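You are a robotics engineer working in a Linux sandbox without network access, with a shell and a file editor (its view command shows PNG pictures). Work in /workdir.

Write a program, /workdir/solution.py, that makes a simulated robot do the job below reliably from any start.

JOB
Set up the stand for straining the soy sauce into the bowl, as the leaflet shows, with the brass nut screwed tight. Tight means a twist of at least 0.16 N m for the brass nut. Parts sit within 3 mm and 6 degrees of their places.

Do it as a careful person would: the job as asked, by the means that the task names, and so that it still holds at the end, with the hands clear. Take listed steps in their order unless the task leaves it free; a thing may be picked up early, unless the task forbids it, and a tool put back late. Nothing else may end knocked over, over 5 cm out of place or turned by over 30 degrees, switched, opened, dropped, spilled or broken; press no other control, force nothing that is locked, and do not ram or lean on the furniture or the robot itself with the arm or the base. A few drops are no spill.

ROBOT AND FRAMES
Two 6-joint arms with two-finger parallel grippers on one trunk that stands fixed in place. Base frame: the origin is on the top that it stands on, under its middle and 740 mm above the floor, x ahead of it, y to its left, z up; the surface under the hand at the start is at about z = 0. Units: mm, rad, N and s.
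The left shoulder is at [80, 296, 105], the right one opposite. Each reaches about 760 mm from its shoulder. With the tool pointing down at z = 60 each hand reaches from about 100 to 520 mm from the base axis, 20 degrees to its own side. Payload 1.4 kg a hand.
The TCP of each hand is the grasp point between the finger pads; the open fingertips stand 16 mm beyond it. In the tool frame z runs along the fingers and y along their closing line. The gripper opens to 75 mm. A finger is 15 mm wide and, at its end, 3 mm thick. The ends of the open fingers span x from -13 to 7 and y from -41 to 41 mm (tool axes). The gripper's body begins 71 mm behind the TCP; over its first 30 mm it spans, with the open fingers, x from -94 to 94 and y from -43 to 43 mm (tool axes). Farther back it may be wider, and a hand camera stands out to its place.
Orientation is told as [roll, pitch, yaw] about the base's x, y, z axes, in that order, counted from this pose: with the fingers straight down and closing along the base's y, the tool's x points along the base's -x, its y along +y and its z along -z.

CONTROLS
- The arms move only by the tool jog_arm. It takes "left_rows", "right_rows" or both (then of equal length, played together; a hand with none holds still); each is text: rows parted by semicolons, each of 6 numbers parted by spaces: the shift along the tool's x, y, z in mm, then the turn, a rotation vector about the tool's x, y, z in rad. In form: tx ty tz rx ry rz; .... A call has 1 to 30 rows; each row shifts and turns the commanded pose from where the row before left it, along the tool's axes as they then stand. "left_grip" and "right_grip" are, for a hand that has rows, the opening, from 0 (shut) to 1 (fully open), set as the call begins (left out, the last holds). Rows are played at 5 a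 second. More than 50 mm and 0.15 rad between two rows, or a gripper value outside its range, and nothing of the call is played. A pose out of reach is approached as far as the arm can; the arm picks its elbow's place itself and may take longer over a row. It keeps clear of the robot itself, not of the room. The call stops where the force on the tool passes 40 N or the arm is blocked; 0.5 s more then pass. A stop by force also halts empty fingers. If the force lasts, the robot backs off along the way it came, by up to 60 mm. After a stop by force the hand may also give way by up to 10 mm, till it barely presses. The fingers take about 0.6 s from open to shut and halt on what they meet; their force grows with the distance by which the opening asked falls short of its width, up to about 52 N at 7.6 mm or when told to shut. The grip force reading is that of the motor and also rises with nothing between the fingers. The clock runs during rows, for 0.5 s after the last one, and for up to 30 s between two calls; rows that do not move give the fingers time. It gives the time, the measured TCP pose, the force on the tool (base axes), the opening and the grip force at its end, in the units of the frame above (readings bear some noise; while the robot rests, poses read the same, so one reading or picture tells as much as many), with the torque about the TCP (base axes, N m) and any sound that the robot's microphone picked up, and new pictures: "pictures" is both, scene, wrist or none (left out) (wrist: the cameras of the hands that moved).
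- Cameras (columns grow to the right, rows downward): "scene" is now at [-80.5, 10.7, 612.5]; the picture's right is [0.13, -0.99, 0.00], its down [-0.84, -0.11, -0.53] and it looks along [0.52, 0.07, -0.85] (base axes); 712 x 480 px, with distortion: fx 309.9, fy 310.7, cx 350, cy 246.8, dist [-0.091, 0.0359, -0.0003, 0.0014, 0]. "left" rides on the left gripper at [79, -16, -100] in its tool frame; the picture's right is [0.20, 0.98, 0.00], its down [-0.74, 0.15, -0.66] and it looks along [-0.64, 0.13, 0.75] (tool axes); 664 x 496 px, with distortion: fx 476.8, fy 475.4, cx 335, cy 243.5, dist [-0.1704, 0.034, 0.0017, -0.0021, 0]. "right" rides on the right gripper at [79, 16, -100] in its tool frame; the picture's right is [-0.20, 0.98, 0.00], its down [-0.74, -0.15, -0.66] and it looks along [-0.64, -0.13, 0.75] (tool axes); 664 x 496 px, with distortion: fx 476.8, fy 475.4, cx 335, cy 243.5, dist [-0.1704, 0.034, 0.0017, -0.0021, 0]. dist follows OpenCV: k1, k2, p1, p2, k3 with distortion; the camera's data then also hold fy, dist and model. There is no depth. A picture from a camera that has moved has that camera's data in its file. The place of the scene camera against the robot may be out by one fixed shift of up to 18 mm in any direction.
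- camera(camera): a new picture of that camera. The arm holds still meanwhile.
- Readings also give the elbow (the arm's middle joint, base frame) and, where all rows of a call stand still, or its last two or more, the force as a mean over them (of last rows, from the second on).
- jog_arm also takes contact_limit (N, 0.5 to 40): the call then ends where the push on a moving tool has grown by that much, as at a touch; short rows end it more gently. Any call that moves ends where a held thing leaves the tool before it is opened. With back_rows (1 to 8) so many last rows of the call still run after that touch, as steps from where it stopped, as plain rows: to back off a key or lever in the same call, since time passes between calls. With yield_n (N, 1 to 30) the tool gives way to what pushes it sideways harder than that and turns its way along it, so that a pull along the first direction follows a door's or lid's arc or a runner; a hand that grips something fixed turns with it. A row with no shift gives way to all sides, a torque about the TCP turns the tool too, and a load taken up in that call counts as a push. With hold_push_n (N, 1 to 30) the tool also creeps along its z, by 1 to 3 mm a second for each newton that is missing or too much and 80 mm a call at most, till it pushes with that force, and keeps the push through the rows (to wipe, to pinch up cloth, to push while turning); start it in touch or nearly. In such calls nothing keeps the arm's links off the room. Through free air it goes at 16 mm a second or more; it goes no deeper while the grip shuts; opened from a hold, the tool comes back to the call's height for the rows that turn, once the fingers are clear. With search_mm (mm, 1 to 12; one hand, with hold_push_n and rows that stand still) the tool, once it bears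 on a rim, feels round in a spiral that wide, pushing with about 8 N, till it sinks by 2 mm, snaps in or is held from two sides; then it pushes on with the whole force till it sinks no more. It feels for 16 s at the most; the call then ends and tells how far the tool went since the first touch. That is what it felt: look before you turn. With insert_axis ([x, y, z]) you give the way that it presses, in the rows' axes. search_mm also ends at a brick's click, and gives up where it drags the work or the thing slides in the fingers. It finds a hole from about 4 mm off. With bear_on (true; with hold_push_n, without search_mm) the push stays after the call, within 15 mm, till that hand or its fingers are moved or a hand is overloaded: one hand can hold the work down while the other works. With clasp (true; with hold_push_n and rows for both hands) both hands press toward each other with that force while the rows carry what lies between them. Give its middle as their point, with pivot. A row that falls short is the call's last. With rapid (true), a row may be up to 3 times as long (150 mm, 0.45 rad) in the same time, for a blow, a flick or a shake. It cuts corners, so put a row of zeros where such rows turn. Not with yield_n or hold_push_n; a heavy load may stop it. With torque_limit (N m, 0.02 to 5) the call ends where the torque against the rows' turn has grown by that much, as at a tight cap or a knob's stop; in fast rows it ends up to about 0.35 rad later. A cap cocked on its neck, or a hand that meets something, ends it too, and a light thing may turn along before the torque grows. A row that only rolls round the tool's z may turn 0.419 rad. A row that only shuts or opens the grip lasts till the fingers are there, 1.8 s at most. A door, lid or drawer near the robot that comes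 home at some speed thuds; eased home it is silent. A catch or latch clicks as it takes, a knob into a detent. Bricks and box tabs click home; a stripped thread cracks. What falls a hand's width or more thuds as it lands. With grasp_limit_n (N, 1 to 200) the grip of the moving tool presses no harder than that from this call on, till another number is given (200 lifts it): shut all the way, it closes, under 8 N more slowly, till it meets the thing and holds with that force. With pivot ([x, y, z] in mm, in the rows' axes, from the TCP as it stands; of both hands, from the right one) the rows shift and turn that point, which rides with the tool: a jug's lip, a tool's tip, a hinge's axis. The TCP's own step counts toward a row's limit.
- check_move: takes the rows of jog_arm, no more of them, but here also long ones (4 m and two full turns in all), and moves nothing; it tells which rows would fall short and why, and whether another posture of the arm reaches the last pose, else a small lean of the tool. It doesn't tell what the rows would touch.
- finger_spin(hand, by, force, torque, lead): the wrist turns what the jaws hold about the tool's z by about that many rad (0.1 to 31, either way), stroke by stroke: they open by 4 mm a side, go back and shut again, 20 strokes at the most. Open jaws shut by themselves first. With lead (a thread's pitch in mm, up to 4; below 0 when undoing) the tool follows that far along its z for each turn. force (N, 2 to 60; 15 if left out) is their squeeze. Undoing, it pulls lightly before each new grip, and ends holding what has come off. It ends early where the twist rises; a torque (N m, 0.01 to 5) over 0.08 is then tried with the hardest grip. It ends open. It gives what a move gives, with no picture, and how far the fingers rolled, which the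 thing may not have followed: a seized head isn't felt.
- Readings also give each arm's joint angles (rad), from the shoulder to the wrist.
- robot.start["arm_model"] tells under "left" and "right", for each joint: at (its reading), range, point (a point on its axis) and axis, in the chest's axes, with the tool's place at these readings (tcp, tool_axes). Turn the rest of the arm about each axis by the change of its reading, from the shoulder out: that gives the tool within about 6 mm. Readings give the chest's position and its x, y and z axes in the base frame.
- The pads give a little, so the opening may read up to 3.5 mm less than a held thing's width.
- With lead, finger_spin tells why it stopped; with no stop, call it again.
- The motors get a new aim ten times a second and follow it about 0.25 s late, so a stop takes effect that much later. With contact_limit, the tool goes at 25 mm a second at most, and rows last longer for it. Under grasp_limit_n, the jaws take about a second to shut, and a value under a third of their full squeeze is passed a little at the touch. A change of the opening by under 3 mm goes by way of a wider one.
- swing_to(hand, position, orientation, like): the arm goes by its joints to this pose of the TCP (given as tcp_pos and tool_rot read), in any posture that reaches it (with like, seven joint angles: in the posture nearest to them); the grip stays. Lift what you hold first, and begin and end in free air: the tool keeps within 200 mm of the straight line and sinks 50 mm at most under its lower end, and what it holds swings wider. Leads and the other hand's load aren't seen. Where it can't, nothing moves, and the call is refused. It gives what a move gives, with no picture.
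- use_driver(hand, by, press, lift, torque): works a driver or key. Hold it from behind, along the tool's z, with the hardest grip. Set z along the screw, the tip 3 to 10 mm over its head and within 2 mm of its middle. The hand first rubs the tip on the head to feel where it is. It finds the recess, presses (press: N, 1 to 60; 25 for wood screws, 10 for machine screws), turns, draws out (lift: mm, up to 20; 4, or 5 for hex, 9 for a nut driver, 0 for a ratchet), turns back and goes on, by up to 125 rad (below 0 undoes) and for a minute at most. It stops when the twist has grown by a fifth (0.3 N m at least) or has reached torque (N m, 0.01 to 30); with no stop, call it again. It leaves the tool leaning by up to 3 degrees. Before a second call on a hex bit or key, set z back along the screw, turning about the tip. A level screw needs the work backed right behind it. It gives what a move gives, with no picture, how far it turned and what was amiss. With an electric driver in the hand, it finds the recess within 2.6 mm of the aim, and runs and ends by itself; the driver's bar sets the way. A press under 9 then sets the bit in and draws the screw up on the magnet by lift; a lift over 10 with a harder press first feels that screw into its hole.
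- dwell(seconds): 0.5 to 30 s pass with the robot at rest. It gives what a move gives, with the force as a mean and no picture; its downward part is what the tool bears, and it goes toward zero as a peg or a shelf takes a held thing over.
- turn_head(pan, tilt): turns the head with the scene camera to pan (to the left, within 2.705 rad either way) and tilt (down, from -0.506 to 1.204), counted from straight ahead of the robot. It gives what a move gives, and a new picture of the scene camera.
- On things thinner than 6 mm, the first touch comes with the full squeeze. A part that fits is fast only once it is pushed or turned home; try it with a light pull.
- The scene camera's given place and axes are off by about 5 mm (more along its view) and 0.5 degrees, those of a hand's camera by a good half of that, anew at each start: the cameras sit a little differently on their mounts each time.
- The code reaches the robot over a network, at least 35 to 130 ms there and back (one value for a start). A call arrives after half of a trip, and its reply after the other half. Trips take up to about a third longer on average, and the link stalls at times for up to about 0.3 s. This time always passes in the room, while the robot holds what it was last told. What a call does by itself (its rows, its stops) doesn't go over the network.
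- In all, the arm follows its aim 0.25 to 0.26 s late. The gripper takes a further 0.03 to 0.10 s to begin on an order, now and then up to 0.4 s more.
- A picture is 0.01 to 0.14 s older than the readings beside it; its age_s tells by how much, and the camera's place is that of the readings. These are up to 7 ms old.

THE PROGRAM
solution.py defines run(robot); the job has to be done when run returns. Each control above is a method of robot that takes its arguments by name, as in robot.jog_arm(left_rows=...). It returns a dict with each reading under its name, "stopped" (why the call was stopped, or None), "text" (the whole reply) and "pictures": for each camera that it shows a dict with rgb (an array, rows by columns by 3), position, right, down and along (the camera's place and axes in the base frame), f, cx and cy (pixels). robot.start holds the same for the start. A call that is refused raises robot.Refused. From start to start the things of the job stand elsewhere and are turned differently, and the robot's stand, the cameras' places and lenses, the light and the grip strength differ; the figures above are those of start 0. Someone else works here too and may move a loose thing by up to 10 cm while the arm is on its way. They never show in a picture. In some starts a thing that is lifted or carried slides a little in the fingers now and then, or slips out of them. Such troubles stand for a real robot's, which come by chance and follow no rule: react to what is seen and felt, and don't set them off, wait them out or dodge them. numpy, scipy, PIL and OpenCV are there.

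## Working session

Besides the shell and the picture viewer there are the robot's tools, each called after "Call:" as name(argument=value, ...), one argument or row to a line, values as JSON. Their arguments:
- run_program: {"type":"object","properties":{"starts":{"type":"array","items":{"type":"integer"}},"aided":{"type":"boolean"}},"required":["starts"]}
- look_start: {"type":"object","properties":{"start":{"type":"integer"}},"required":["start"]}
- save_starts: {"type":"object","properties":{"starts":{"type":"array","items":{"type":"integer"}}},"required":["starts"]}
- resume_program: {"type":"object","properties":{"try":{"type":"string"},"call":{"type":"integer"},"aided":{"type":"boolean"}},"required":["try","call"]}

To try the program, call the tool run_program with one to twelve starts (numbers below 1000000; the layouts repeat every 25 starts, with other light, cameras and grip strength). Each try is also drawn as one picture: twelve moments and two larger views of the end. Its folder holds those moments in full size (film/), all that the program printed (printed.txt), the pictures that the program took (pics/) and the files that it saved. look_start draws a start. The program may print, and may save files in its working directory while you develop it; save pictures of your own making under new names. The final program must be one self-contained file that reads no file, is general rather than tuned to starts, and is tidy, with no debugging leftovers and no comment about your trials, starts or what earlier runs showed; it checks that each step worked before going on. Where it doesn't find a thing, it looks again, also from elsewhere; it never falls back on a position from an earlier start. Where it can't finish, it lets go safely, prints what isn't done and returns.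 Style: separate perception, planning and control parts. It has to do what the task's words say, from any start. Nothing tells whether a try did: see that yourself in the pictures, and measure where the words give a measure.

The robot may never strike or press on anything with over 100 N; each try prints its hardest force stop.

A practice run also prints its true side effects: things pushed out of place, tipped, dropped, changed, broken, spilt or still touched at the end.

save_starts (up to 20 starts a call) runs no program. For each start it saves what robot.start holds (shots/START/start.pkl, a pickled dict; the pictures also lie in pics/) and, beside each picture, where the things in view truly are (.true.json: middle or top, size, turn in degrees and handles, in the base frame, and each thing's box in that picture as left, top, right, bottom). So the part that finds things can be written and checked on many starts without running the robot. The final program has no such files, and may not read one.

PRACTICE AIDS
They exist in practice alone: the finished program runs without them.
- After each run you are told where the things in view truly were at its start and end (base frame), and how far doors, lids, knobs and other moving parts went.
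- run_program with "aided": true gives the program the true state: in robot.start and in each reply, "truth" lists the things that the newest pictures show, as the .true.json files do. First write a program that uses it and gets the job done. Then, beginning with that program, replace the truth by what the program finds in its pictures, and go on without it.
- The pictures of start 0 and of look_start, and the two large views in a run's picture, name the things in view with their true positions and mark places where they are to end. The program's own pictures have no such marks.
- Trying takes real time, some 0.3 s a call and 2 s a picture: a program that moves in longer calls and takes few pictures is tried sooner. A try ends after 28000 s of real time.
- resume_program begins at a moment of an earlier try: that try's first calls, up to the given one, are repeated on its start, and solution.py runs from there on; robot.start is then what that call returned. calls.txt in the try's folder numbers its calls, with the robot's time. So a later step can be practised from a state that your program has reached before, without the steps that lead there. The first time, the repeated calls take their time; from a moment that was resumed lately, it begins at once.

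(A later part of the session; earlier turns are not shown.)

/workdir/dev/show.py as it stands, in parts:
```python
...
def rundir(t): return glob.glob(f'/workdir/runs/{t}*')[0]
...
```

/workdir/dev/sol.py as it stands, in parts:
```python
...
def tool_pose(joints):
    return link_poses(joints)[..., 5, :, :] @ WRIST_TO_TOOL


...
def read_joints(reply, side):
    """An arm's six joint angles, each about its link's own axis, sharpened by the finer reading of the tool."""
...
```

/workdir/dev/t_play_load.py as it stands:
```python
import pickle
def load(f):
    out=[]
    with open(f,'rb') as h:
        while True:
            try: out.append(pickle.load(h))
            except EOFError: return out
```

Call:
run_program(
  starts=[409,424,405,406,412,400,403,418,420,410,423,416],
)

```text
start 409: the program ran to its end; ended at 1425 s after 639 calls; force stops 0; side effects: none; picture: runs/030_start409/film.png
truly, at the start (base frame, mm): catch bowl middle [437.0, -299.0, 29.0], turned -104.0 degrees; square post middle [450.0, 135.0, 113.0], turned -90.0 degrees; ring arm middle [365.0, 330.0, 30.0], turned -74.0 degrees; steel funnel middle [374.0, -169.0, 47.0], turned -157.0 degrees; gauze disc middle [160.0, -257.0, 16.0], turned -3.0 degrees; red spacer middle [250.0, 138.0, 18.0], turned -93.0 degrees; ring arm middle [363.0, 215.0, 30.0], turned -90.0 degrees; strainer cup middle [206.0, -153.0, 22.0], turned 2.0 degrees; seed basket middle [236.0, -403.0, 25.0], turned 27.0 degrees; brass nut middle [198.0, 92.0, 9.0], turned 79.0 degrees; blue board middle [365.0, -280.0, 16.0], turned -90.0 degrees; green board middle [365.0, 220.0, 17.0], turned -90.0 degrees; blue straining cloth middle [591.0, 232.0, 15.0]; straining stand leaflet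 middle [622.0, -215.0, 133.0], turned -89.0 degrees; teal t-shirt middle [437.0, -535.0, 41.0]; washing tub middle [445.0, -540.0, 35.0], turned 0.0 degrees
truly, at the end (base frame, mm): catch bowl middle [325.0, -28.0, 41.0], turned -65.0 degrees; square post middle [429.0, -30.0, 125.0], turned -90.0 degrees; ring arm middle [366.0, -30.0, 191.0], turned -90.0 degrees; steel funnel middle [326.0, -30.0, 89.0], turned 101.0 degrees; gauze disc middle [326.0, -30.0, 129.0], turned -149.0 degrees; red spacer middle [429.0, -29.0, 160.0], turned -180.0 degrees; ring arm middle [367.0, -30.0, 127.0], turned -90.0 degrees; strainer cup middle [324.0, -58.0, 170.0], turned -91.0 degrees; seed basket middle [325.0, -28.0, 194.0], turned 131.0 degrees; brass nut middle [428.0, -30.0, 223.0], turned 51.0 degrees
end 639 calls 1425s real 2692s

start 424: the program ran to its end; ended at 1684 s after 740 calls; force stops 0; side effects: none; picture: runs/030_start424/film.png
truly, at the start (base frame, mm): catch bowl middle [317.0, -359.0, 29.0], turned 129.0 degrees; square post middle [445.0, 136.0, 113.0], turned -90.0 degrees; ring arm middle [444.0, 396.0, 27.0], turned -179.0 degrees; steel funnel middle [470.0, -210.0, 47.0], turned 33.0 degrees; gauze disc middle [353.0, -180.0, 24.0], turned 84.0 degrees; red spacer middle [361.0, 375.0, 12.0], turned -16.0 degrees; ring arm middle [358.0, 216.0, 30.0], turned -90.0 degrees; strainer cup middle [280.0, -216.0, 30.0], turned 90.0 degrees; seed basket middle [127.0, -188.0, 17.0], turned -26.0 degrees; brass nut middle [270.0, 69.0, 15.0], turned -5.0 degrees; blue board middle [365.0, -280.0, 16.0], turned -90.0 degrees; green board middle [360.0, 221.0, 17.0], turned -90.0 degrees; blue straining cloth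 middle [591.0, 232.0, 15.0]; straining stand leaflet middle [626.0, -209.0, 133.0], turned -90.0 degrees; teal t-shirt middle [437.0, -535.0, 41.0]; washing tub middle [445.0, -540.0, 35.0], turned 0.0 degrees
truly, at the end (base frame, mm): catch bowl middle [326.0, -31.0, 41.0], turned -156.0 degrees; square post middle [429.0, -30.0, 125.0], turned -90.0 degrees; ring arm middle [367.0, -30.0, 127.0], turned -90.0 degrees; steel funnel middle [326.0, -29.0, 89.0], turned -68.0 degrees; gauze disc middle [326.0, -28.0, 129.0], turned 116.0 degrees; red spacer middle [429.0, -30.0, 160.0], turned 180.0 degrees; ring arm middle [366.0, -30.0, 191.0], turned -90.0 degrees; strainer cup middle [323.0, -58.0, 170.0], turned -90.0 degrees; seed basket middle [323.0, -29.0, 194.0], turned -9.0 degrees; brass nut middle [428.0, -30.0, 223.0], turned 11.0 degrees
end 740 calls 1684s real 3400s

start 405: the program ran to its end; ended at 1508 s after 649 calls; force stops 0; side effects: none; picture: runs/030_start405/film.png
truly, at the start (base frame, mm): catch bowl middle [420.0, -35.0, 29.0], turned -90.0 degrees; square post middle [420.0, 459.0, 113.0], turned -84.0 degrees; ring arm middle [343.0, 682.0, 28.0], turned 114.0 degrees; steel funnel middle [363.0, 75.0, 47.0], turned -16.0 degrees; gauze disc middle [294.0, -81.0, 24.0], turned 147.0 degrees; red spacer middle [515.0, 334.0, 10.0], turned 59.0 degrees; ring arm middle [324.0, 529.0, 30.0], turned -84.0 degrees; strainer cup middle [201.0, 124.0, 19.0], turned 164.0 degrees; seed basket middle [174.0, -89.0, 17.0], turned 74.0 degrees; brass nut middle [333.0, 397.0, 13.0], turned -64.0 degrees; teal t-shirt middle [437.0, -235.0, 41.0]; slate base middle [360.0, 270.0, 30.0], turned -90.0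 degrees; washing tub middle [445.0, -240.0, 35.0], turned 0.0 degrees; green board middle [326.0, 534.0, 17.0], turned -84.0 degrees; blue board middle [365.0, 20.0, 16.0], turned -90.0 degrees; straining stand leaflet middle [620.0, 80.0, 133.0], turned -90.0 degrees
truly, at the end (base frame, mm): catch bowl middle [326.0, 270.0, 41.0], turned -59.0 degrees; square post middle [429.0, 270.0, 125.0], turned -90.0 degrees; ring arm middle [367.0, 270.0, 127.0], turned -90.0 degrees; steel funnel middle [326.0, 270.0, 89.0], turned -14.0 degrees; gauze disc middle [326.0, 271.0, 129.0], turned -159.0 degrees; red spacer middle [429.0, 270.0, 160.0], turned 90.0 degrees; ring arm middle [366.0, 270.0, 191.0], turned -90.0 degrees; strainer cup middle [324.0, 241.0, 170.0], turned -91.0 degrees; seed basket middle [325.0, 270.0, 194.0], turned 150.0 degrees; brass nut middle [428.0, 270.0, 223.0], turned 20.0 degrees
spacer: it is not where it was
end 649 calls 1508s real 2898s

start 406: the program ran to its end; ended at 1564 s after 703 calls; force stops 0; side effects: none; picture: runs/030_start406/film.png
truly, at the start (base frame, mm): catch bowl middle [420.0, -435.0, 29.0], turned -90.0 degrees; square post middle [450.0, 35.0, 113.0], turned -90.0 degrees; ring arm middle [295.0, 228.0, 30.0], turned -69.0 degrees; steel funnel middle [140.0, -433.0, 39.0], turned 177.0 degrees; gauze disc middle [324.0, -332.0, 24.0], turned 74.0 degrees; red spacer middle [319.0, 14.0, 18.0], turned 149.0 degrees; ring arm middle [201.0, 45.0, 27.0], turned -34.0 degrees; strainer cup middle [176.0, -247.0, 22.0], turned 71.0 degrees; seed basket middle [316.0, -410.0, 25.0], turned 5.0 degrees; brass nut middle [478.0, 304.0, 9.0], turned -136.0 degrees; blue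 board middle [365.0, -380.0, 16.0], turned -90.0 degrees; slate base middle [360.0, -130.0, 30.0], turned -90.0 degrees; green board middle [365.0, 120.0, 17.0], turned -90.0 degrees; straining stand leaflet middle [620.0, -320.0, 133.0], turned -90.0 degrees; white muslin middle [631.0, 327.0, 17.0]; blue straining cloth middle [591.0, 132.0, 15.0]
truly, at the end (base frame, mm): catch bowl middle [325.0, -130.0, 41.0], turned -37.0 degrees; square post middle [429.0, -130.0, 125.0], turned -90.0 degrees; ring arm middle [367.0, -130.0, 127.0], turned -90.0 degrees; steel funnel middle [325.0, -130.0, 89.0], turned -67.0 degrees; gauze disc middle [324.0, -129.0, 129.0], turned 96.0 degrees; red spacer middle [429.0, -130.0, 160.0], turned 90.0 degrees; ring arm middle [366.0, -130.0, 191.0], turned -90.0 degrees; strainer cup middle [325.0, -158.0, 170.0], turned -90.0 degrees; seed basket middle [326.0, -129.0, 194.0], turned 68.0 degrees; brass nut middle [428.0, -130.0, 223.0], turned 157.0 degrees
nut: the left arm cannot reach so far
end 703 calls 1564s real 2999s

start 412: the program ran to its end; ended at 1588 s after 712 calls; force stops 0; side effects: none; picture: runs/030_start412/film.png
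truly, at the start (base frame, mm): catch bowl middle [399.0, -358.0, 29.0], turned -4.0 degrees; square post middle [450.0, 135.0, 113.0], turned -90.0 degrees; ring arm middle [189.0, 169.0, 22.0], turned -2.0 degrees; steel funnel middle [455.0, -160.0, 47.0], turned 138.0 degrees; red spacer middle [372.0, 72.0, 13.0], turned 24.0 degrees; ring arm middle [363.0, 215.0, 30.0], turned -90.0 degrees; strainer cup middle [182.0, -264.0, 22.0], turned -19.0 degrees; seed basket middle [475.0, -260.0, 25.0], turned -57.0 degrees; brass nut middle [346.0, 317.0, 17.0], turned 4.0 degrees; blue board middle [365.0, -280.0, 16.0], turned -90.0 degrees; green board middle [365.0, 220.0, 17.0], turned -90.0 degrees; straining stand leaflet middle [620.0, -220.0, 133.0], turned -90.0 degrees; blue straining cloth middle [591.0, 232.0, 15.0]; teal t-shirt middle [437.0, -535.0, 41.0]; washing tub middle [445.0, -540.0, 35.0], turned 0.0 degrees; slate base middle [360.0, -30.0, 30.0], turned -90.0 degrees
truly, at the end (base frame, mm): catch bowl middle [325.0, -30.0, 41.0], turned 61.0 degrees; square post middle [429.0, -30.0, 125.0], turned -90.0 degrees; ring arm middle [366.0, -29.0, 191.0], turned -90.0 degrees; steel funnel middle [325.0, -30.0, 89.0], turned 169.0 degrees; gauze disc middle [325.0, -30.0, 129.0], turned -49.0 degrees; red spacer middle [428.0, -30.0, 160.0], turned 90.0 degrees; ring arm middle [367.0, -30.0, 127.0], turned -90.0 degrees; strainer cup middle [325.0, -57.0, 170.0], turned -90.0 degrees; seed basket middle [325.0, -29.0, 194.0], turned -10.0 degrees; brass nut middle [428.0, -29.0, 223.0], turned -45.0 degrees
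upper arm: the right arm was stopped: stopped in row 5 (right hand): the held thing left the tool; the commanded pose is now the measured one
end 712 calls 1588s real 3052s

start 400: the program ran to its end; ended at 1507 s after 665 calls; force stops 0; side effects: none; picture: runs/030_start400/film.png
truly, at the start (base frame, mm): catch bowl middle [133.0, -111.0, 21.0], turned -105.0 degrees; square post middle [450.0, 235.0, 113.0], turned -90.0 degrees; ring arm middle [359.0, 466.0, 29.0], turned 22.0 degrees; steel funnel middle [465.0, -66.0, 47.0], turned 143.0 degrees; gauze disc middle [451.0, -296.0, 24.0], turned 18.0 degrees; red spacer middle [496.0, 170.0, 10.0], turned -70.0 degrees; ring arm middle [363.0, 315.0, 30.0], turned -90.0 degrees; strainer cup middle [280.0, -116.0, 30.0], turned 90.0 degrees; seed basket middle [240.0, -355.0, 17.0], turned -18.0 degrees; brass nut middle [240.0, 325.0, 17.0], turned 39.0 degrees; teal t-shirt middle [437.0, -435.0, 41.0]; blue board middle [365.0, -180.0, 16.0], turned -90.0 degrees; green board middle [365.0, 320.0, 17.0], turned -90.0 degrees; washing tub middle [445.0, -440.0, 35.0], turned 0.0 degrees; slate base middle [360.0, 70.0, 30.0], turned -90.0 degrees; blue straining cloth middle [591.0, 332.0, 15.0]
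truly, at the end (base frame, mm): catch bowl middle [324.0, 69.0, 41.0], turned -73.0 degrees; square post middle [429.0, 70.0, 125.0], turned -90.0 degrees; ring arm middle [366.0, 70.0, 191.0], turned -90.0 degrees; steel funnel middle [325.0, 70.0, 89.0], turned 149.0 degrees; gauze disc middle [325.0, 69.0, 129.0], turned 114.0 degrees; red spacer middle [429.0, 70.0, 160.0], turned 0.0 degrees; ring arm middle [367.0, 70.0, 127.0], turned -90.0 degrees; strainer cup middle [326.0, 42.0, 170.0], turned -88.0 degrees; seed basket middle [324.0, 69.0, 194.0], turned 92.0 degrees; brass nut middle [428.0, 70.0, 223.0], turned -37.0 degrees
end 665 calls 1507s real 2889s

start 403: the program ran to its end; ended at 1583 s after 697 calls; force stops 0; side effects: none; picture: runs/030_start403/film.png
truly, at the start (base frame, mm): catch bowl middle [426.0, -319.0, 29.0], turned 39.0 degrees; square post middle [441.0, 139.0, 113.0], turned -86.0 degrees; ring arm middle [378.0, 360.0, 29.0], turned 103.0 degrees; steel funnel middle [454.0, -182.0, 47.0], turned -175.0 degrees; gauze disc middle [159.0, -139.0, 16.0], turned 32.0 degrees; red spacer middle [215.0, -15.0, 10.0], turned 13.0 degrees; ring arm middle [348.0, 213.0, 30.0], turned -86.0 degrees; strainer cup middle [303.0, -243.0, 30.0], turned -103.0 degrees; brass nut middle [369.0, 101.0, 17.0], turned -119.0 degrees; blue board middle [365.0, -280.0, 16.0], turned -90.0 degrees; green board middle [350.0, 218.0, 17.0], turned -86.0 degrees; blue straining cloth middle [591.0, 232.0, 15.0]; straining stand leaflet middle [620.0, -220.0, 133.0], turned -90.0 degrees; teal t-shirt middle [437.0, -535.0, 41.0]; washing tub middle [445.0, -540.0, 35.0], turned 0.0 degrees; white muslin middle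 [631.0, 427.0, 17.0]
truly, at the end (base frame, mm): catch bowl middle [326.0, -30.0, 41.0], turned 83.0 degrees; square post middle [429.0, -30.0, 125.0], turned -90.0 degrees; ring arm middle [367.0, -29.0, 127.0], turned -90.0 degrees; steel funnel middle [326.0, -30.0, 89.0], turned 84.0 degrees; gauze disc middle [326.0, -29.0, 129.0], turned 63.0 degrees; red spacer middle [429.0, -29.0, 160.0], turned -90.0 degrees; ring arm middle [366.0, -29.0, 191.0], turned -90.0 degrees; strainer cup middle [324.0, -58.0, 171.0], turned -90.0 degrees; seed basket middle [323.0, -28.0, 194.0], turned -24.0 degrees; brass nut middle [428.0, -29.0, 223.0], turned -148.0 degrees
lower arm: the right arm was stopped: stopped in row 5 (right hand): the held thing left the tool; the commanded pose is now the measured one
end 697 calls 1583s real 2960s

start 418: the program ran to its end; ended at 1712 s after 708 calls; force stops 0; side effects: none; picture: runs/030_start418/film.png
truly, at the start (base frame, mm): catch bowl middle [435.0, -351.0, 29.0], turned 77.0 degrees; square post middle [450.0, 135.0, 113.0], turned -90.0 degrees; ring arm middle [310.0, 394.0, 27.0], turned -164.0 degrees; steel funnel middle [446.0, -160.0, 47.0], turned -144.0 degrees; gauze disc middle [319.0, -187.0, 24.0], turned 173.0 degrees; red spacer middle [204.0, 90.0, 10.0], turned 19.0 degrees; ring arm middle [304.0, 186.0, 30.0], turned -13.0 degrees; seed basket middle [255.0, -299.0, 25.0], turned 105.0 degrees; brass nut middle [182.0, -209.0, 9.0], turned 152.0 degrees; blue board middle [365.0, -280.0, 16.0], turned -90.0 degrees; green board middle [365.0, 220.0, 17.0], turned -90.0 degrees; straining stand leaflet middle [620.0, -220.0, 133.0], turned -90.0 degrees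; blue straining cloth middle [591.0, 232.0, 15.0]; teal t-shirt middle [437.0, -535.0, 41.0]; washing tub middle [445.0, -540.0, 35.0], turned 0.0 degrees; slate base middle [360.0, -30.0, 30.0], turned -90.0 degrees
truly, at the end (base frame, mm): catch bowl middle [324.0, -29.0, 41.0], turned 119.0 degrees; square post middle [429.0, -30.0, 125.0], turned -90.0 degrees; ring arm middle [367.0, -30.0, 127.0], turned -90.0 degrees; steel funnel middle [326.0, -30.0, 89.0], turned -97.0 degrees; gauze disc middle [326.0, -30.0, 129.0], turned -156.0 degrees; red spacer middle [429.0, -30.0, 160.0], turned -90.0 degrees; ring arm middle [366.0, -30.0, 191.0], turned -90.0 degrees; strainer cup middle [324.0, -57.0, 170.0], turned -90.0 degrees; seed basket middle [324.0, -29.0, 194.0], turned -179.0 degrees; brass nut middle [428.0, -30.0, 223.0], turned -170.0 degrees
cup: the right arm was stopped: stopped in row 30 (right hand): the held thing left the tool; the commanded pose is now the measured one
end 708 calls 1712s real 3231s

start 420: the program ran to its end; ended at 1309 s after 619 calls; force stops 0; side effects: none; picture: runs/030_start420/film.png
truly, at the start (base frame, mm): catch bowl middle [406.0, -259.0, 29.0], turned 79.0 degrees; square post middle [447.0, 257.0, 113.0], turned -86.0 degrees; ring arm middle [306.0, 436.0, 30.0], turned -65.0 degrees; steel funnel middle [479.0, -93.0, 47.0], turned 3.0 degrees; gauze disc middle [182.0, -220.0, 16.0], turned 111.0 degrees; red spacer middle [221.0, 36.0, 10.0], turned -155.0 degrees; ring arm middle [277.0, 236.0, 30.0], turned -76.0 degrees; strainer cup middle [244.0, -125.0, 33.0], turned 8.0 degrees; seed basket middle [283.0, -290.0, 25.0], turned -25.0 degrees; brass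 nut middle [161.0, -45.0, 9.0], turned -104.0 degrees; green board middle [357.0, 336.0, 17.0], turned -86.0 degrees; blue board middle [365.0, -180.0, 16.0], turned -90.0 degrees; teal t-shirt middle [437.0, -435.0, 41.0]; washing tub middle [445.0, -440.0, 35.0], turned 0.0 degrees; slate base middle [360.0, 70.0, 30.0], turned -90.0 degrees; straining stand leaflet middle [620.0, -120.0, 133.0], turned -90.0 degrees
truly, at the end (base frame, mm): catch bowl middle [326.0, 69.0, 41.0], turned 139.0 degrees; square post middle [429.0, 70.0, 125.0], turned -90.0 degrees; ring arm middle [366.0, 70.0, 191.0], turned -90.0 degrees; steel funnel middle [325.0, 70.0, 89.0], turned 32.0 degrees; gauze disc middle [325.0, 69.0, 129.0], turned 142.0 degrees; red spacer middle [429.0, 70.0, 160.0], turned -90.0 degrees; ring arm middle [367.0, 70.0, 127.0], turned -90.0 degrees; strainer cup middle [324.0, 42.0, 170.0], turned -91.0 degrees; seed basket middle [323.0, 71.0, 194.0], turned 2.0 degrees; brass nut middle [428.0, 70.0, 223.0], turned -60.0 degrees
end 619 calls 1309s real 2507s

start 410: the program ran to its end; ended at 1743 s after 810 calls; force stops 0; side effects: none; picture: runs/030_start410/film.png
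truly, at the start (base frame, mm): catch bowl middle [388.0, -326.0, 29.0], turned 19.0 degrees; square post middle [415.0, 156.0, 113.0], turned -92.0 degrees; ring arm middle [366.0, 375.0, 30.0], turned -168.0 degrees; steel funnel middle [440.0, -210.0, 47.0], turned -90.0 degrees; gauze disc middle [365.0, -184.0, 24.0], turned -96.0 degrees; red spacer middle [546.0, 64.0, 10.0], turned -130.0 degrees; ring arm middle [330.0, 239.0, 30.0], turned -92.0 degrees; strainer cup middle [205.0, -348.0, 22.0], turned 95.0 degrees; seed basket middle [265.0, -174.0, 25.0], turned 140.0 degrees; brass nut middle [192.0, -135.0, 9.0], turned -19.0 degrees; blue board middle [365.0, -280.0, 16.0], turned -90.0 degrees; green board middle [333.0, 244.0, 17.0], turned -92.0 degrees; blue straining cloth middle [591.0, 232.0, 15.0]; straining stand leaflet middle [620.0, -220.0, 133.0], turned -90.0 degrees; teal t-shirt middle [437.0, -535.0, 41.0]; washing tub middle [445.0, -540.0, 35.0], turned 0.0 degrees
truly, at the end (base frame, mm): catch bowl middle [325.0, -29.0, 41.0], turned 64.0 degrees; square post middle [429.0, -30.0, 125.0], turned -90.0 degrees; ring arm middle [367.0, -30.0, 127.0], turned -90.0 degrees; steel funnel middle [326.0, -30.0, 89.0], turned -66.0 degrees; gauze disc middle [326.0, -30.0, 129.0], turned -76.0 degrees; red spacer middle [429.0, -30.0, 160.0], turned 180.0 degrees; ring arm middle [366.0, -30.0, 191.0], turned -90.0 degrees; strainer cup middle [324.0, -59.0, 170.0], turned -90.0 degrees; seed basket middle [324.0, -30.0, 194.0], turned 164.0 degrees; brass nut middle [428.0, -30.0, 223.0], turned 27.0 degrees
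lower arm: the right arm was stopped: stopped in row 5 (right hand): the held thing left the tool; the commanded pose is now the measured one
upper arm: the left arm cannot reach so far
end 810 calls 1743s real 3203s

start 423: the program ran to its end; ended at 1569 s after 669 calls; force stops 0; side effects: none; picture: runs/030_start423/film.png
truly, at the start (base frame, mm): catch bowl middle [420.0, -335.0, 29.0], turned -90.0 degrees; square post middle [450.0, 135.0, 113.0], turned -90.0 degrees; ring arm middle [302.0, 417.0, 26.0], turned -153.0 degrees; steel funnel middle [446.0, -178.0, 47.0], turned -175.0 degrees; gauze disc middle [213.0, -396.0, 20.0], turned -18.0 degrees; red spacer middle [334.0, 84.0, 16.0], turned -140.0 degrees; ring arm middle [363.0, 215.0, 30.0], turned -90.0 degrees; strainer cup middle [157.0, -97.0, 22.0], turned 163.0 degrees; seed basket middle [239.0, -204.0, 25.0], turned 124.0 degrees; brass nut middle [533.0, 380.0, 9.0], turned 139.0 degrees; blue board middle [365.0, -280.0, 16.0], turned -90.0 degrees; green board middle [365.0, 220.0, 17.0], turned -90.0 degrees; blue straining cloth middle [591.0, 232.0, 15.0]; straining stand leaflet middle [620.0, -220.0, 133.0], turned -90.0 degrees; teal t-shirt middle [437.0, -535.0, 41.0]; washing tub middle [445.0, -540.0, 35.0], turned 0.0 degrees
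truly, at the end (base frame, mm): catch bowl middle [326.0, -29.0, 41.0], turned -49.0 degrees; square post middle [429.0, -30.0, 125.0], turned -90.0 degrees; ring arm middle [367.0, -30.0, 127.0], turned -90.0 degrees; steel funnel middle [326.0, -30.0, 89.0], turned 80.0 degrees; gauze disc middle [326.0, -30.0, 129.0], turned 120.0 degrees; red spacer middle [429.0, -30.0, 160.0], turned 179.0 degrees; ring arm middle [366.0, -30.0, 191.0], turned -90.0 degrees; strainer cup middle [323.0, -59.0, 170.0], turned -91.0 degrees; seed basket middle [323.0, -29.0, 194.0], turned -178.0 degrees; brass nut middle [428.0, -30.0, 223.0], turned 106.0 degrees
end 669 calls 1569s real 3072s

start 416: the program ran to its end; ended at 1465 s after 654 calls; force stops 0; side effects: st basket is still touched; picture: runs/030_start416/film.png
truly, at the start (base frame, mm): catch bowl middle [354.0, -318.0, 29.0], turned 116.0 degrees; square post middle [400.0, 185.0, 113.0], turned -90.0 degrees; ring arm middle [313.0, 355.0, 30.0], turned -90.0 degrees; steel funnel middle [415.0, -170.0, 47.0], turned 17.0 degrees; gauze disc middle [297.0, -109.0, 24.0], turned 163.0 degrees; red spacer middle [190.0, 226.0, 18.0], turned 139.0 degrees; ring arm middle [313.0, 265.0, 30.0], turned -90.0 degrees; strainer cup middle [125.0, -106.0, 22.0], turned 139.0 degrees; seed basket middle [221.0, -230.0, 25.0], turned -19.0 degrees; brass nut middle [274.0, 146.0, 17.0], turned -43.0 degrees; green board middle [315.0, 270.0, 17.0], turned -90.0 degrees; blue board middle [315.0, -230.0, 16.0], turned -90.0 degrees; blue straining cloth middle [541.0, 282.0, 15.0]; teal t-shirt middle [387.0, -485.0, 41.0]; straining stand leaflet middle [570.0, -154.0, 133.0], turned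 -89.0 degrees; washing tub middle [395.0, -490.0, 35.0], turned 0.0 degrees
truly, at the end (base frame, mm): catch bowl middle [276.0, 20.0, 41.0], turned -172.0 degrees; ring arm middle [317.0, 20.0, 127.0], turned -90.0 degrees; steel funnel middle [276.0, 19.0, 89.0], turned 48.0 degrees; gauze disc middle [276.0, 19.0, 129.0], turned -173.0 degrees; ring arm middle [316.0, 20.0, 191.0], turned -90.0 degrees; strainer cup middle [273.0, -8.0, 170.0], turned -91.0 degrees; seed basket middle [353.0, 298.0, 440.0], turned 62.0 degrees; brass nut middle [378.0, 20.0, 223.0], turned -85.0 degrees; green board middle [315.0, 270.0, 17.0], turned -90.0 degrees
basket: the left arm was stopped: stopped in row 5 (left hand): the arm was blocked; the commanded pose is now the measured one
basket: the left arm was stopped: stopped in row 1 (left hand): the arm was blocked; the commanded pose is now the measured one
basket: the left arm was stopped: stopped in row 1 (left hand): the arm was blocked; the commanded pose is now the measured one
basket: the left arm was stopped: stopped in row 1 (left hand): the arm was blocked; the commanded pose is now the measured one
basket: the left arm was stopped: stopped in row 1 (left hand): the arm was blocked; the commanded pose is now the measured one
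basket: the left arm was stopped: stopped in row 1 (left hand): the arm was blocked; the commanded pose is now the measured one
basket: the left arm was stopped: stopped in row 1 (left hand): the arm was blocked; the commanded pose is now the measured one
Stopped: the basket could not be fitted.  Not done: basket.
end 654 calls 1465s real 2885s
```

```bash
cd /workdir; sed -n '/===== basket/,$p' runs/030_start416/log.txt | cut -c1-260 | head -80; cat dev/odd.sh
```

```text
[619 1404s] ===== basket
[620 1417s] travel right 2 [0.0, -0.6, 1.45, 0.7, 0.0, 0.0] short [-13.5   3.3  10.1  -6.9  17.4   0.1]
[621 1418s] opening left 67.8 -> 67.8 0.1
[622 1422s] travel left 3 [-1.33, 0.32, 1.86, -0.1, -0.02, 0.05] short [-0.1 -1.6 -1.9 -2.2 -3.1 11. ]
[623 1422s]   reg (623, 'left') [ 1.3 -0.8  0.4  2.7  1.1 -0.6] 2.4s blue bo:0.83 basket:0.80 
[624 1424s] glide left [  3.2 -24.5 -15.8] err [ -1.   -2.3   4.7 -13.8  -3.6  -4.7] F [-0.6, 7.1, -0.6] 67.8
[625 1426s] trim 1 err [-0.5 -0.6  2.4] [-0.8 -9.2  7.2] bias [-1.6  5.6 -1.5  0.8 -5.4  8.3] f [0.78, 0.84, 1.18, 0.91, 1.17, 1.1]
[626 1426s]   reg (626, 'left') [ 1.1 -0.7 -0.2  4.2  1.1  1.1] 0.9s blue bo:0.84 basket:0.79 
[627 1428s] glide left [  3.1 -15.3 -13.2] err [-1.8 -2.   1.2 -3.5 -1.9 -8.2] F [-0.6, 6.7, -1.0] 67.8
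[629 1430s] trim 2 err [-0.6 -0.2  0.3] [ 4.7 -4.9  3.7] bias [-1.6  4.7  0.5  2.6  1.2  6.7] f [0.78, 0.83, 1.13, 0.94, 1.17, 1.11]
[630 1430s]   reg (630, 'left') [0.5 0.4 0.  1.2 1.9 1.3] 2.1s blue bo:0.82 basket:0.77 
[630 1430s] trim 0 err [0.2 0.1 0.4] [ 6.9 -6.3  0.8] bias [-1.6  4.7  0.5  2.6  1.2  6.7] f [0.78, 0.83, 1.13, 0.94, 1.17, 1.11]
[631 1433s] opening left 0.0 -> 48.6 23.7
[632 1435s] STOPPED stopped in row 5 (left hand): the arm was blocked; the commanded pose is now the measured one
[633 1436s] SETBACK the left arm was stopped: stopped in row 5 (left hand): the arm was blocked; the commanded pose is now the measured one
[634 1437s] STOPPED stopped in row 1 (left hand): the arm was blocked; the commanded pose is now the measured one
[635 1438s] SETBACK the left arm was stopped: stopped in row 1 (left hand): the arm was blocked; the commanded pose is now the measured one
[636 1439s] STOPPED stopped in row 1 (left hand): the arm was blocked; the commanded pose is now the measured one
[637 1440s] SETBACK the left arm was stopped: stopped in row 1 (left hand): the arm was blocked; the commanded pose is now the measured one
[638 1441s] STOPPED stopped in row 1 (left hand): the arm was blocked; the commanded pose is now the measured one
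[639 1442s] SETBACK the left arm was stopped: stopped in row 1 (left hand): the arm was blocked; the commanded pose is now the measured one
[640 1443s] STOPPED stopped in row 1 (left hand): the arm was blocked; the commanded pose is now the measured one
[641 1444s] SETBACK the left arm was stopped: stopped in row 1 (left hand): the arm was blocked; the commanded pose is now the measured one
[642 1445s] STOPPED stopped in row 1 (left hand): the arm was blocked; the commanded pose is now the measured one
[643 1446s] SETBACK the left arm was stopped: stopped in row 1 (left hand): the arm was blocked; the commanded pose is now the measured one
[644 1448s] STOPPED stopped in row 1 (left hand): the arm was blocked; the commanded pose is now the measured one
[645 1448s] SETBACK the left arm was stopped: stopped in row 1 (left hand): the arm was blocked; the commanded pose is now the measured one
[645 1448s] SETBACK the basket could not be fitted
[646 1450s] STOPPED stopped in row 1 (left hand): the arm was blocked; the commanded pose is now the measured one
[647 1450s] SETBACK the left arm was stopped: stopped in row 1 (left hand): the arm was blocked; the commanded pose is now the measured one
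[648 1452s] STOPPED stopped in row 1 (left hand): the arm was blocked; the commanded pose is now the measured one
[649 1452s] SETBACK the left arm was stopped: stopped in row 1 (left hand): the arm was blocked; the commanded pose is now the measured one
[650 1454s] STOPPED stopped in row 1 (left hand): the arm was blocked; the commanded pose is now the measured one
[651 1455s] SETBACK the left arm was stopped: stopped in row 1 (left hand): the arm was blocked; the commanded pose is now the measured one
[653 1463s] travel left 3 [0.0, -0.6, 1.45, 0.7, 0.0, 0.0] short [-12.6  -1.   -1.6  -2.8  34.7  -3.3]
[654 1465s] travel left 2 [0.0, -0.6, 1.45, 0.7, 0.0, 0.0] short [ 12.2   2.6   0.1   6.  -24.7   0.8]
#!/bin/bash
for d in /workdir/runs/$1_*; do echo "## $(basename $d) wiggles $(grep -c WIGGLE $d/log.txt) lineups $(grep -c LINEUP $d/log.txt) strokes $(grep -c NUT $d/log.txt) setdowns $(grep -c SETDOWN $d/log.txt)"; grep -E "SETBACK|SEEK|NO VIEW|RELOCATE.*True|ORIENT False|SOUND|Traceback" $d/log.txt | grep -v "torque grew" | cut -c1-140; done
```

View /workdir/runs/030_start416/film.png

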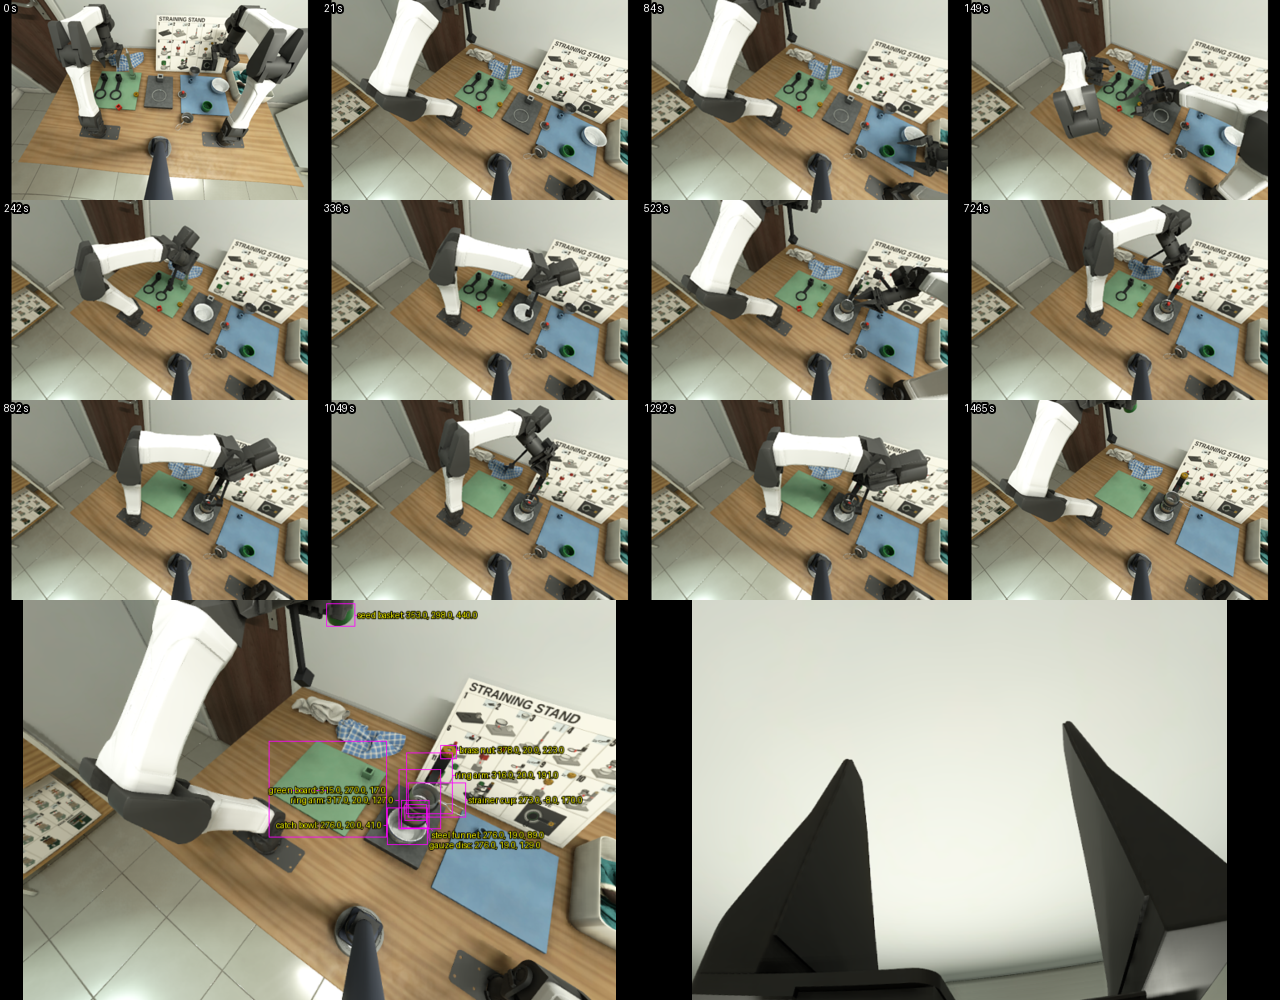

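```bash
cd /workdir/dev; cat > t_tx2.py <<'EOF'
from show import *
run=rundir(sys.argv[1]); R=load(run+'/rec.pkl'); side=sys.argv[2]
np.set_printoptions(precision=4,suppress=True,linewidth=200)
for n in map(int,sys.argv[3:]):
    r=[r for r in R if r['k']=='call' and r['n']==n][0]; rep=r['rep']
    print(n,r['control'],{k:(v if len(str(v))<330 else str(len(v.split(';')))+' rows') for k,v in r['args'].items()})
    print('   ',' | '.join(l for l in rep['text'].split('\n') if side in l or not l.startswith(('left','right','chest','head'))))
    q=read_joints(rep,side); c=r['cmd'][side]
    print('    cmd',c,'cmd-read',(c-q)*1e3,'tcp diff',tool_pose(c)[:3,3]-tool_pose(q)[:3,3])
EOF
python3 t_tx2.py 030_start416 left 629 631 632 633 634 635 636 637 651 652 653 | cut -c1-900; grep -n "blocked" ../runs/02[4-9]*/printed.txt ../runs/030*/printed.txt | cut -c1-150 | head -30
```

```text
629 jog_arm {'left_rows': '0.93360 1.30952 -0.18011 -0.00788 0.00393 0.00011;0.00000 -0.00000 0.00000 0.00000 0.00000 0.00000'}
    t: 1429.9 | left_tcp_pos: [187.2, -252.7, 83.5] | left_tool_rot: [0.065, -1.07, -1.407] | left_force: [-0.5, 4.7, 0.8] | left_moment: [-0.07, -0.01, -0.07] | left_gripper_width: 67.8 | left_gripper_force: 0.1 | left_joint angles: [1.351, 0.497, 0.0, 1.721, -0.147, 1.588, -0.026] | left_elbow: [94.2, 156.2, 337.5] | left joints allow a turn about the tool's z of: [1.222, -2.094]
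    cmd [-1.3556  0.5172  1.6996 -0.1232  0.0331  0.0195] cmd-read [ -4.0241  20.5776 -21.527   23.7266  16.1273  -6.594 ] tcp diff [ 0.3714 -1.1913 -6.6669]
631 jog_arm {'left_rows': '0.00000 -0.00000 0.00000 0.00000 0.00000 0.00000', 'left_grip': 0.0, 'grasp_limit_n': 28.0}
    t: 1432.7 | left_tcp_pos: [187.5, -251.6, 82.4] | left_tool_rot: [0.07, -1.063, -1.405] | left_force: [-0.7, 3.8, 0.6] | left_mean force: [-0.51, 4.15, 0.3] | left_moment: [-0.03, -0.03, -0.09] | left_gripper_width: 48.6 | left_gripper_force: 23.7 | left_joint angles: [1.353, 0.497, 0.0, 1.719, -0.138, 1.595, -0.024] | left_elbow: [94.2, 156.2, 337.5] | left joints allow a turn about the tool's z of: [1.396, -2.094]
    cmd [-1.3556  0.5172  1.6996 -0.1232  0.0331  0.0195] cmd-read [ -2.8547  20.3805 -19.8044  14.6854   8.7163  -4.8373] tcp diff [ 0.1051 -2.2617 -5.5878]
632 jog_arm {'left_rows': '-29.40809 -0.66554 -15.70307 -0.00193 -0.04514 -0.00128;-6.58500 0.30571 -3.84161 -0.00001 -0.00012 0.00001;-6.57304 0.30566 -3.84431 -0.00001 -0.00011 0.00001;-6.56065 0.30559 -3.84669 -0.00001 -0.00010 0.00001;0.00000 0.00000 -0.00000 0.00000 0.00000 0.00000'}
    t: 1434.8 | left_tcp_pos: [186.5, -250.7, 109.8] | left_tool_rot: [0.075, -1.052, -1.41] | left_force: [0.3, 0.4, 0.1] | left_moment: [-0.01, 0.02, 0.01] | left_gripper_width: 48.6 | left_gripper_force: 23.3 | left_joint angles: [1.356, 0.459, 0.0, 1.655, -0.026, 1.599, -0.026] | left_elbow: [89.0, 168.7, 343.1] | left joints allow a turn about the tool's z of: [1.92, -2.094] | stops so far: 1 | stopped in row 5 (left hand): the arm was blocked; the commanded pose is now the measured one
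    cmd [-1.3597  0.4331  1.6273 -0.0122  0.0378  0.0179] cmd-read [ -4.2468 -25.7855 -27.039   13.9849   9.5335  -8.3992] tcp diff [-0.4415 -3.5905 23.1576]
633 swing_to {'hand': 'left', 'position': [186.40151142425233, -252.2023398869153, 112.19882539808901], 'orientation': [0.08863317707737561, -1.060111368190256, -1.4246904534121598], 'like': [1.356, 0.459, 0.0, 1.655, -0.026, 1.599, -0.026]}
    t: 1435.6 | left_tcp_pos: [186.3, -250.8, 109.8] | left_tool_rot: [0.077, -1.052, -1.411] | left_force: [0.4, 0.1, -0.3] | left_moment: [0.01, 0.03, -0.02] | left_gripper_width: 48.6 | left_gripper_force: 22.8 | left_joint angles: [1.356, 0.459, 0.0, 1.655, -0.026, 1.6, -0.028] | left_elbow: [89.0, 168.7, 343.1] | stops so far: 1
    cmd [-1.357   0.4591  1.65   -0.0295  0.0296  0.0331] cmd-read [-0.8957  0.067  -4.3015 -3.2087  0.3824  5.28  ] tcp diff [ 0.1115 -1.5053  2.4208]
634 jog_arm {'left_rows': '0.00000 -0.00000 0.00000 0.00000 0.00000 0.00000', 'left_grip': 0.0, 'grasp_limit_n': 28.0}
    t: 1436.9 | left_tcp_pos: [186.6, -250.6, 109.7] | left_tool_rot: [0.075, -1.052, -1.409] | left_force: [-0.1, -0.2, 0.6] | left_mean force: [0.2, 0.08, 0.23] | left_moment: [0.0, 0.01, 0.02] | left_gripper_width: 48.6 | left_gripper_force: 23.5 | left_joint angles: [1.354, 0.459, 0.0, 1.655, -0.026, 1.599, -0.026] | left_elbow: [89.0, 168.7, 343.1] | left joints allow a turn about the tool's z of: [1.92, -2.094] | stops so far: 2 | stopped in row 1 (left hand): the arm was blocked; the commanded pose is now the measured one
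    cmd [-1.357   0.4591  1.65   -0.0295  0.0296  0.0331] cmd-read [-2.0312  0.1589 -4.5699 -3.3656  1.5832  6.921 ] tcp diff [-0.2311 -1.6692  2.5212]
635 swing_to {'hand': 'left', 'position': [186.59678536319984, -252.10562768312434, 112.10315116684619], 'orientation': [0.08802359560261053, -1.059877398981782, -1.4238448703308262], 'like': [1.354, 0.459, 0.0, 1.655, -0.026, 1.599, -0.026]}
    t: 1437.7 | left_tcp_pos: [186.3, -250.8, 109.8] | left_tool_rot: [0.077, -1.053, -1.41] | left_force: [0.6, -0.2, -1.0] | left_moment: [0.02, 0.08, 0.0] | left_gripper_width: 48.6 | left_gripper_force: 23.4 | left_joint angles: [1.356, 0.459, 0.0, 1.655, -0.026, 1.6, -0.028] | left_elbow: [89.0, 168.7, 343.1] | stops so far: 2
    cmd [-1.3565  0.4591  1.6501 -0.0294  0.0293  0.0329] cmd-read [-0.4229  0.0847 -4.1569 -3.0035 -0.0418  5.2698] tcp diff [ 0.2899 -1.3992  2.3092]
636 jog_arm {'left_rows': '0.00000 -0.00000 0.00000 0.00000 0.00000 0.00000', 'left_grip': 0.0, 'grasp_limit_n': 28.0}
    t: 1439.0 | left_tcp_pos: [186.5, -250.6, 109.7] | left_tool_rot: [0.075, -1.053, -1.408] | left_force: [0.6, -0.2, 0.2] | left_mean force: [0.52, 0.19, -0.19] | left_moment: [0.0, 0.05, -0.04] | left_gripper_width: 48.6 | left_gripper_force: 23.3 | left_joint angles: [1.354, 0.459, 0.0, 1.655, -0.026, 1.599, -0.026] | left_elbow: [89.0, 168.7, 343.1] | left joints allow a turn about the tool's z of: [1.92, -2.094] | stops so far: 3 | stopped in row 1 (left hand): the arm was blocked; the commanded pose is now the measured one
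    cmd [-1.3565  0.4591  1.6501 -0.0294  0.0293  0.0329] cmd-read [-1.409   0.2144 -4.4644 -3.1887  1.1685  6.9408] tcp diff [ 0.0353 -1.5569  2.411 ]
637 swing_to {'hand': 'left', 'position': [186.52556067368872, -252.12112152151929, 112.11771098686413], 'orientation': [0.0878382301756283, -1.059968901811112, -1.4236191217095433], 'like': [1.354, 0.459, 0.0, 1.655, -0.026, 1.599, -0.026]}
    t: 1439.8 | left_tcp_pos: [186.3, -250.8, 109.7] | left_tool_rot: [0.077, -1.053, -1.41] | left_force: [-0.1, 0.1, 0.7] | left_moment: [0.02, -0.01, -0.02] | left_gripper_width: 48.6 | left_gripper_force: 22.9 | left_joint angles: [1.356, 0.459, 0.0, 1.655, -0.026, 1.6, -0.028] | left_elbow: [89.0, 168.7, 343.1] | stops so far: 3
    cmd [-1.3567  0.459   1.6502 -0.0295  0.0294  0.0327] cmd-read [-0.5798 -0.0981 -4.132  -3.0847  0.1051  5.0795] tcp diff [ 0.2201 -1.4208  2.4135]
651 swing_to {'hand': 'left', 'position': [186.13412225186596, -252.2096589738967, 112.01376784173777], 'orientation': [0.08837774294491019, -1.059712894309907, -1.4248968462799008], 'like': [1.356, 0.459, 0.0, 1.655, -0.026, 1.599, -0.026]}
    t: 1454.6 | left_tcp_pos: [186.0, -250.9, 109.7] | left_tool_rot: [0.076, -1.053, -1.412] | left_force: [0.2, -0.5, 0.1] | left_moment: [0.0, 0.05, -0.03] | left_gripper_width: 48.6 | left_gripper_force: 23.2 | left_joint angles: [1.356, 0.459, 0.0, 1.653, -0.026, 1.6, -0.028] | left_elbow: [89.0, 168.7, 343.1] | stops so far: 10
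    cmd [-1.3575  0.4592  1.6502 -0.0295  0.0295  0.033 ] cmd-read [-0.9085 -0.3582 -3.2495 -3.6316  0.7471  5.1424] tcp diff [ 0.1188 -1.3189  2.2817]
652 jog_arm {'left_rows': '30 rows'}
    t: 1461.6 | left_tcp_pos: [361.0, 221.9, 457.8] | left_tool_rot: [0.096, -1.497, -0.356] | left_force: [-0.7, -1.3, -3.8] | left_moment: [0.01, -0.07, -0.05] | left_gripper_width: 48.6 | left_gripper_force: 23.3 | left_joint angles: [0.25, -0.48, 0.0, 1.496, 0.63, 1.56, -0.009] | left_elbow: [-40.2, 323.7, 340.2] | left joints allow a turn about the tool's z of: [1.92, -1.92] | stops so far: 10
    cmd [-0.2351 -0.4867  1.4735  0.6483 -0.0073 -0.0029] cmd-read [ 14.4608  -6.4993 -21.8731  18.8573   3.2013 -11.6745] tcp diff [-4.8564  5.8057  6.3874]
653 jog_arm {'left_rows': '-7.37728 16.59788 -13.58835 -0.05669 -0.02215 -0.00408;-7.30572 15.99710 -13.79894 -0.05736 -0.02244 -0.00280;-7.46500 15.80286 -14.49728 -0.05980 -0.02354 -0.00150;-4.62205 9.21994 -8.90775 -0.03615 -0.01489 -0.00018;-2.30175 4.52413 -4.41280 -0.01807 -0.00745 0.00012;-0.76689 1.49819 -1.46136 -0.00602 -0.00248 0.00007'}
    t: 1463.4 | left_tcp_pos: [316.5, 297.4, 489.7] | left_tool_rot: [2.969, -1.554, -2.992] | left_force: [0.1, -2.0, -5.2] | left_moment: [0.03, -0.12, -0.05] | left_gripper_width: 48.6 | left_gripper_force: 23.4 | left_joint angles: [-0.01, -0.6, 0.0, 1.452, 0.702, 1.538, -0.002] | left_elbow: [-69.1, 299.3, 320.7] | left joints allow a turn about the tool's z of: [1.92, -1.92] | stops so far: 10
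    cmd [ 0.0049 -0.6036  1.4288  0.7182 -0.0127 -0.0077] cmd-read [ -5.4442  -3.1152 -22.8428  16.1438  19.9958  -9.8596] tcp diff [-5.675   1.4662  5.5902]
../runs/028_start216/printed.txt:1:basket: the left arm was stopped: stopped in row 5 (left hand): the arm was blocked; the commanded pose is now the 
../runs/030_start416/printed.txt:1:basket: the left arm was stopped: stopped in row 5 (left hand): the arm was blocked; the commanded pose is now the 
../runs/030_start416/printed.txt:2:basket: the left arm was stopped: stopped in row 1 (left hand): the arm was blocked; the commanded pose is now the 
../runs/030_start416/printed.txt:3:basket: the left arm was stopped: stopped in row 1 (left hand): the arm was blocked; the commanded pose is now the 
../runs/030_start416/printed.txt:4:basket: the left arm was stopped: stopped in row 1 (left hand): the arm was blocked; the commanded pose is now the 
../runs/030_start416/printed.txt:5:basket: the left arm was stopped: stopped in row 1 (left hand): the arm was blocked; the commanded pose is now the 
../runs/030_start416/printed.txt:6:basket: the left arm was stopped: stopped in row 1 (left hand): the arm was blocked; the commanded pose is now the 
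../runs/030_start416/printed.txt:7:basket: the left arm was stopped: stopped in row 1 (left hand): the arm was blocked; the commanded pose is now the 
```

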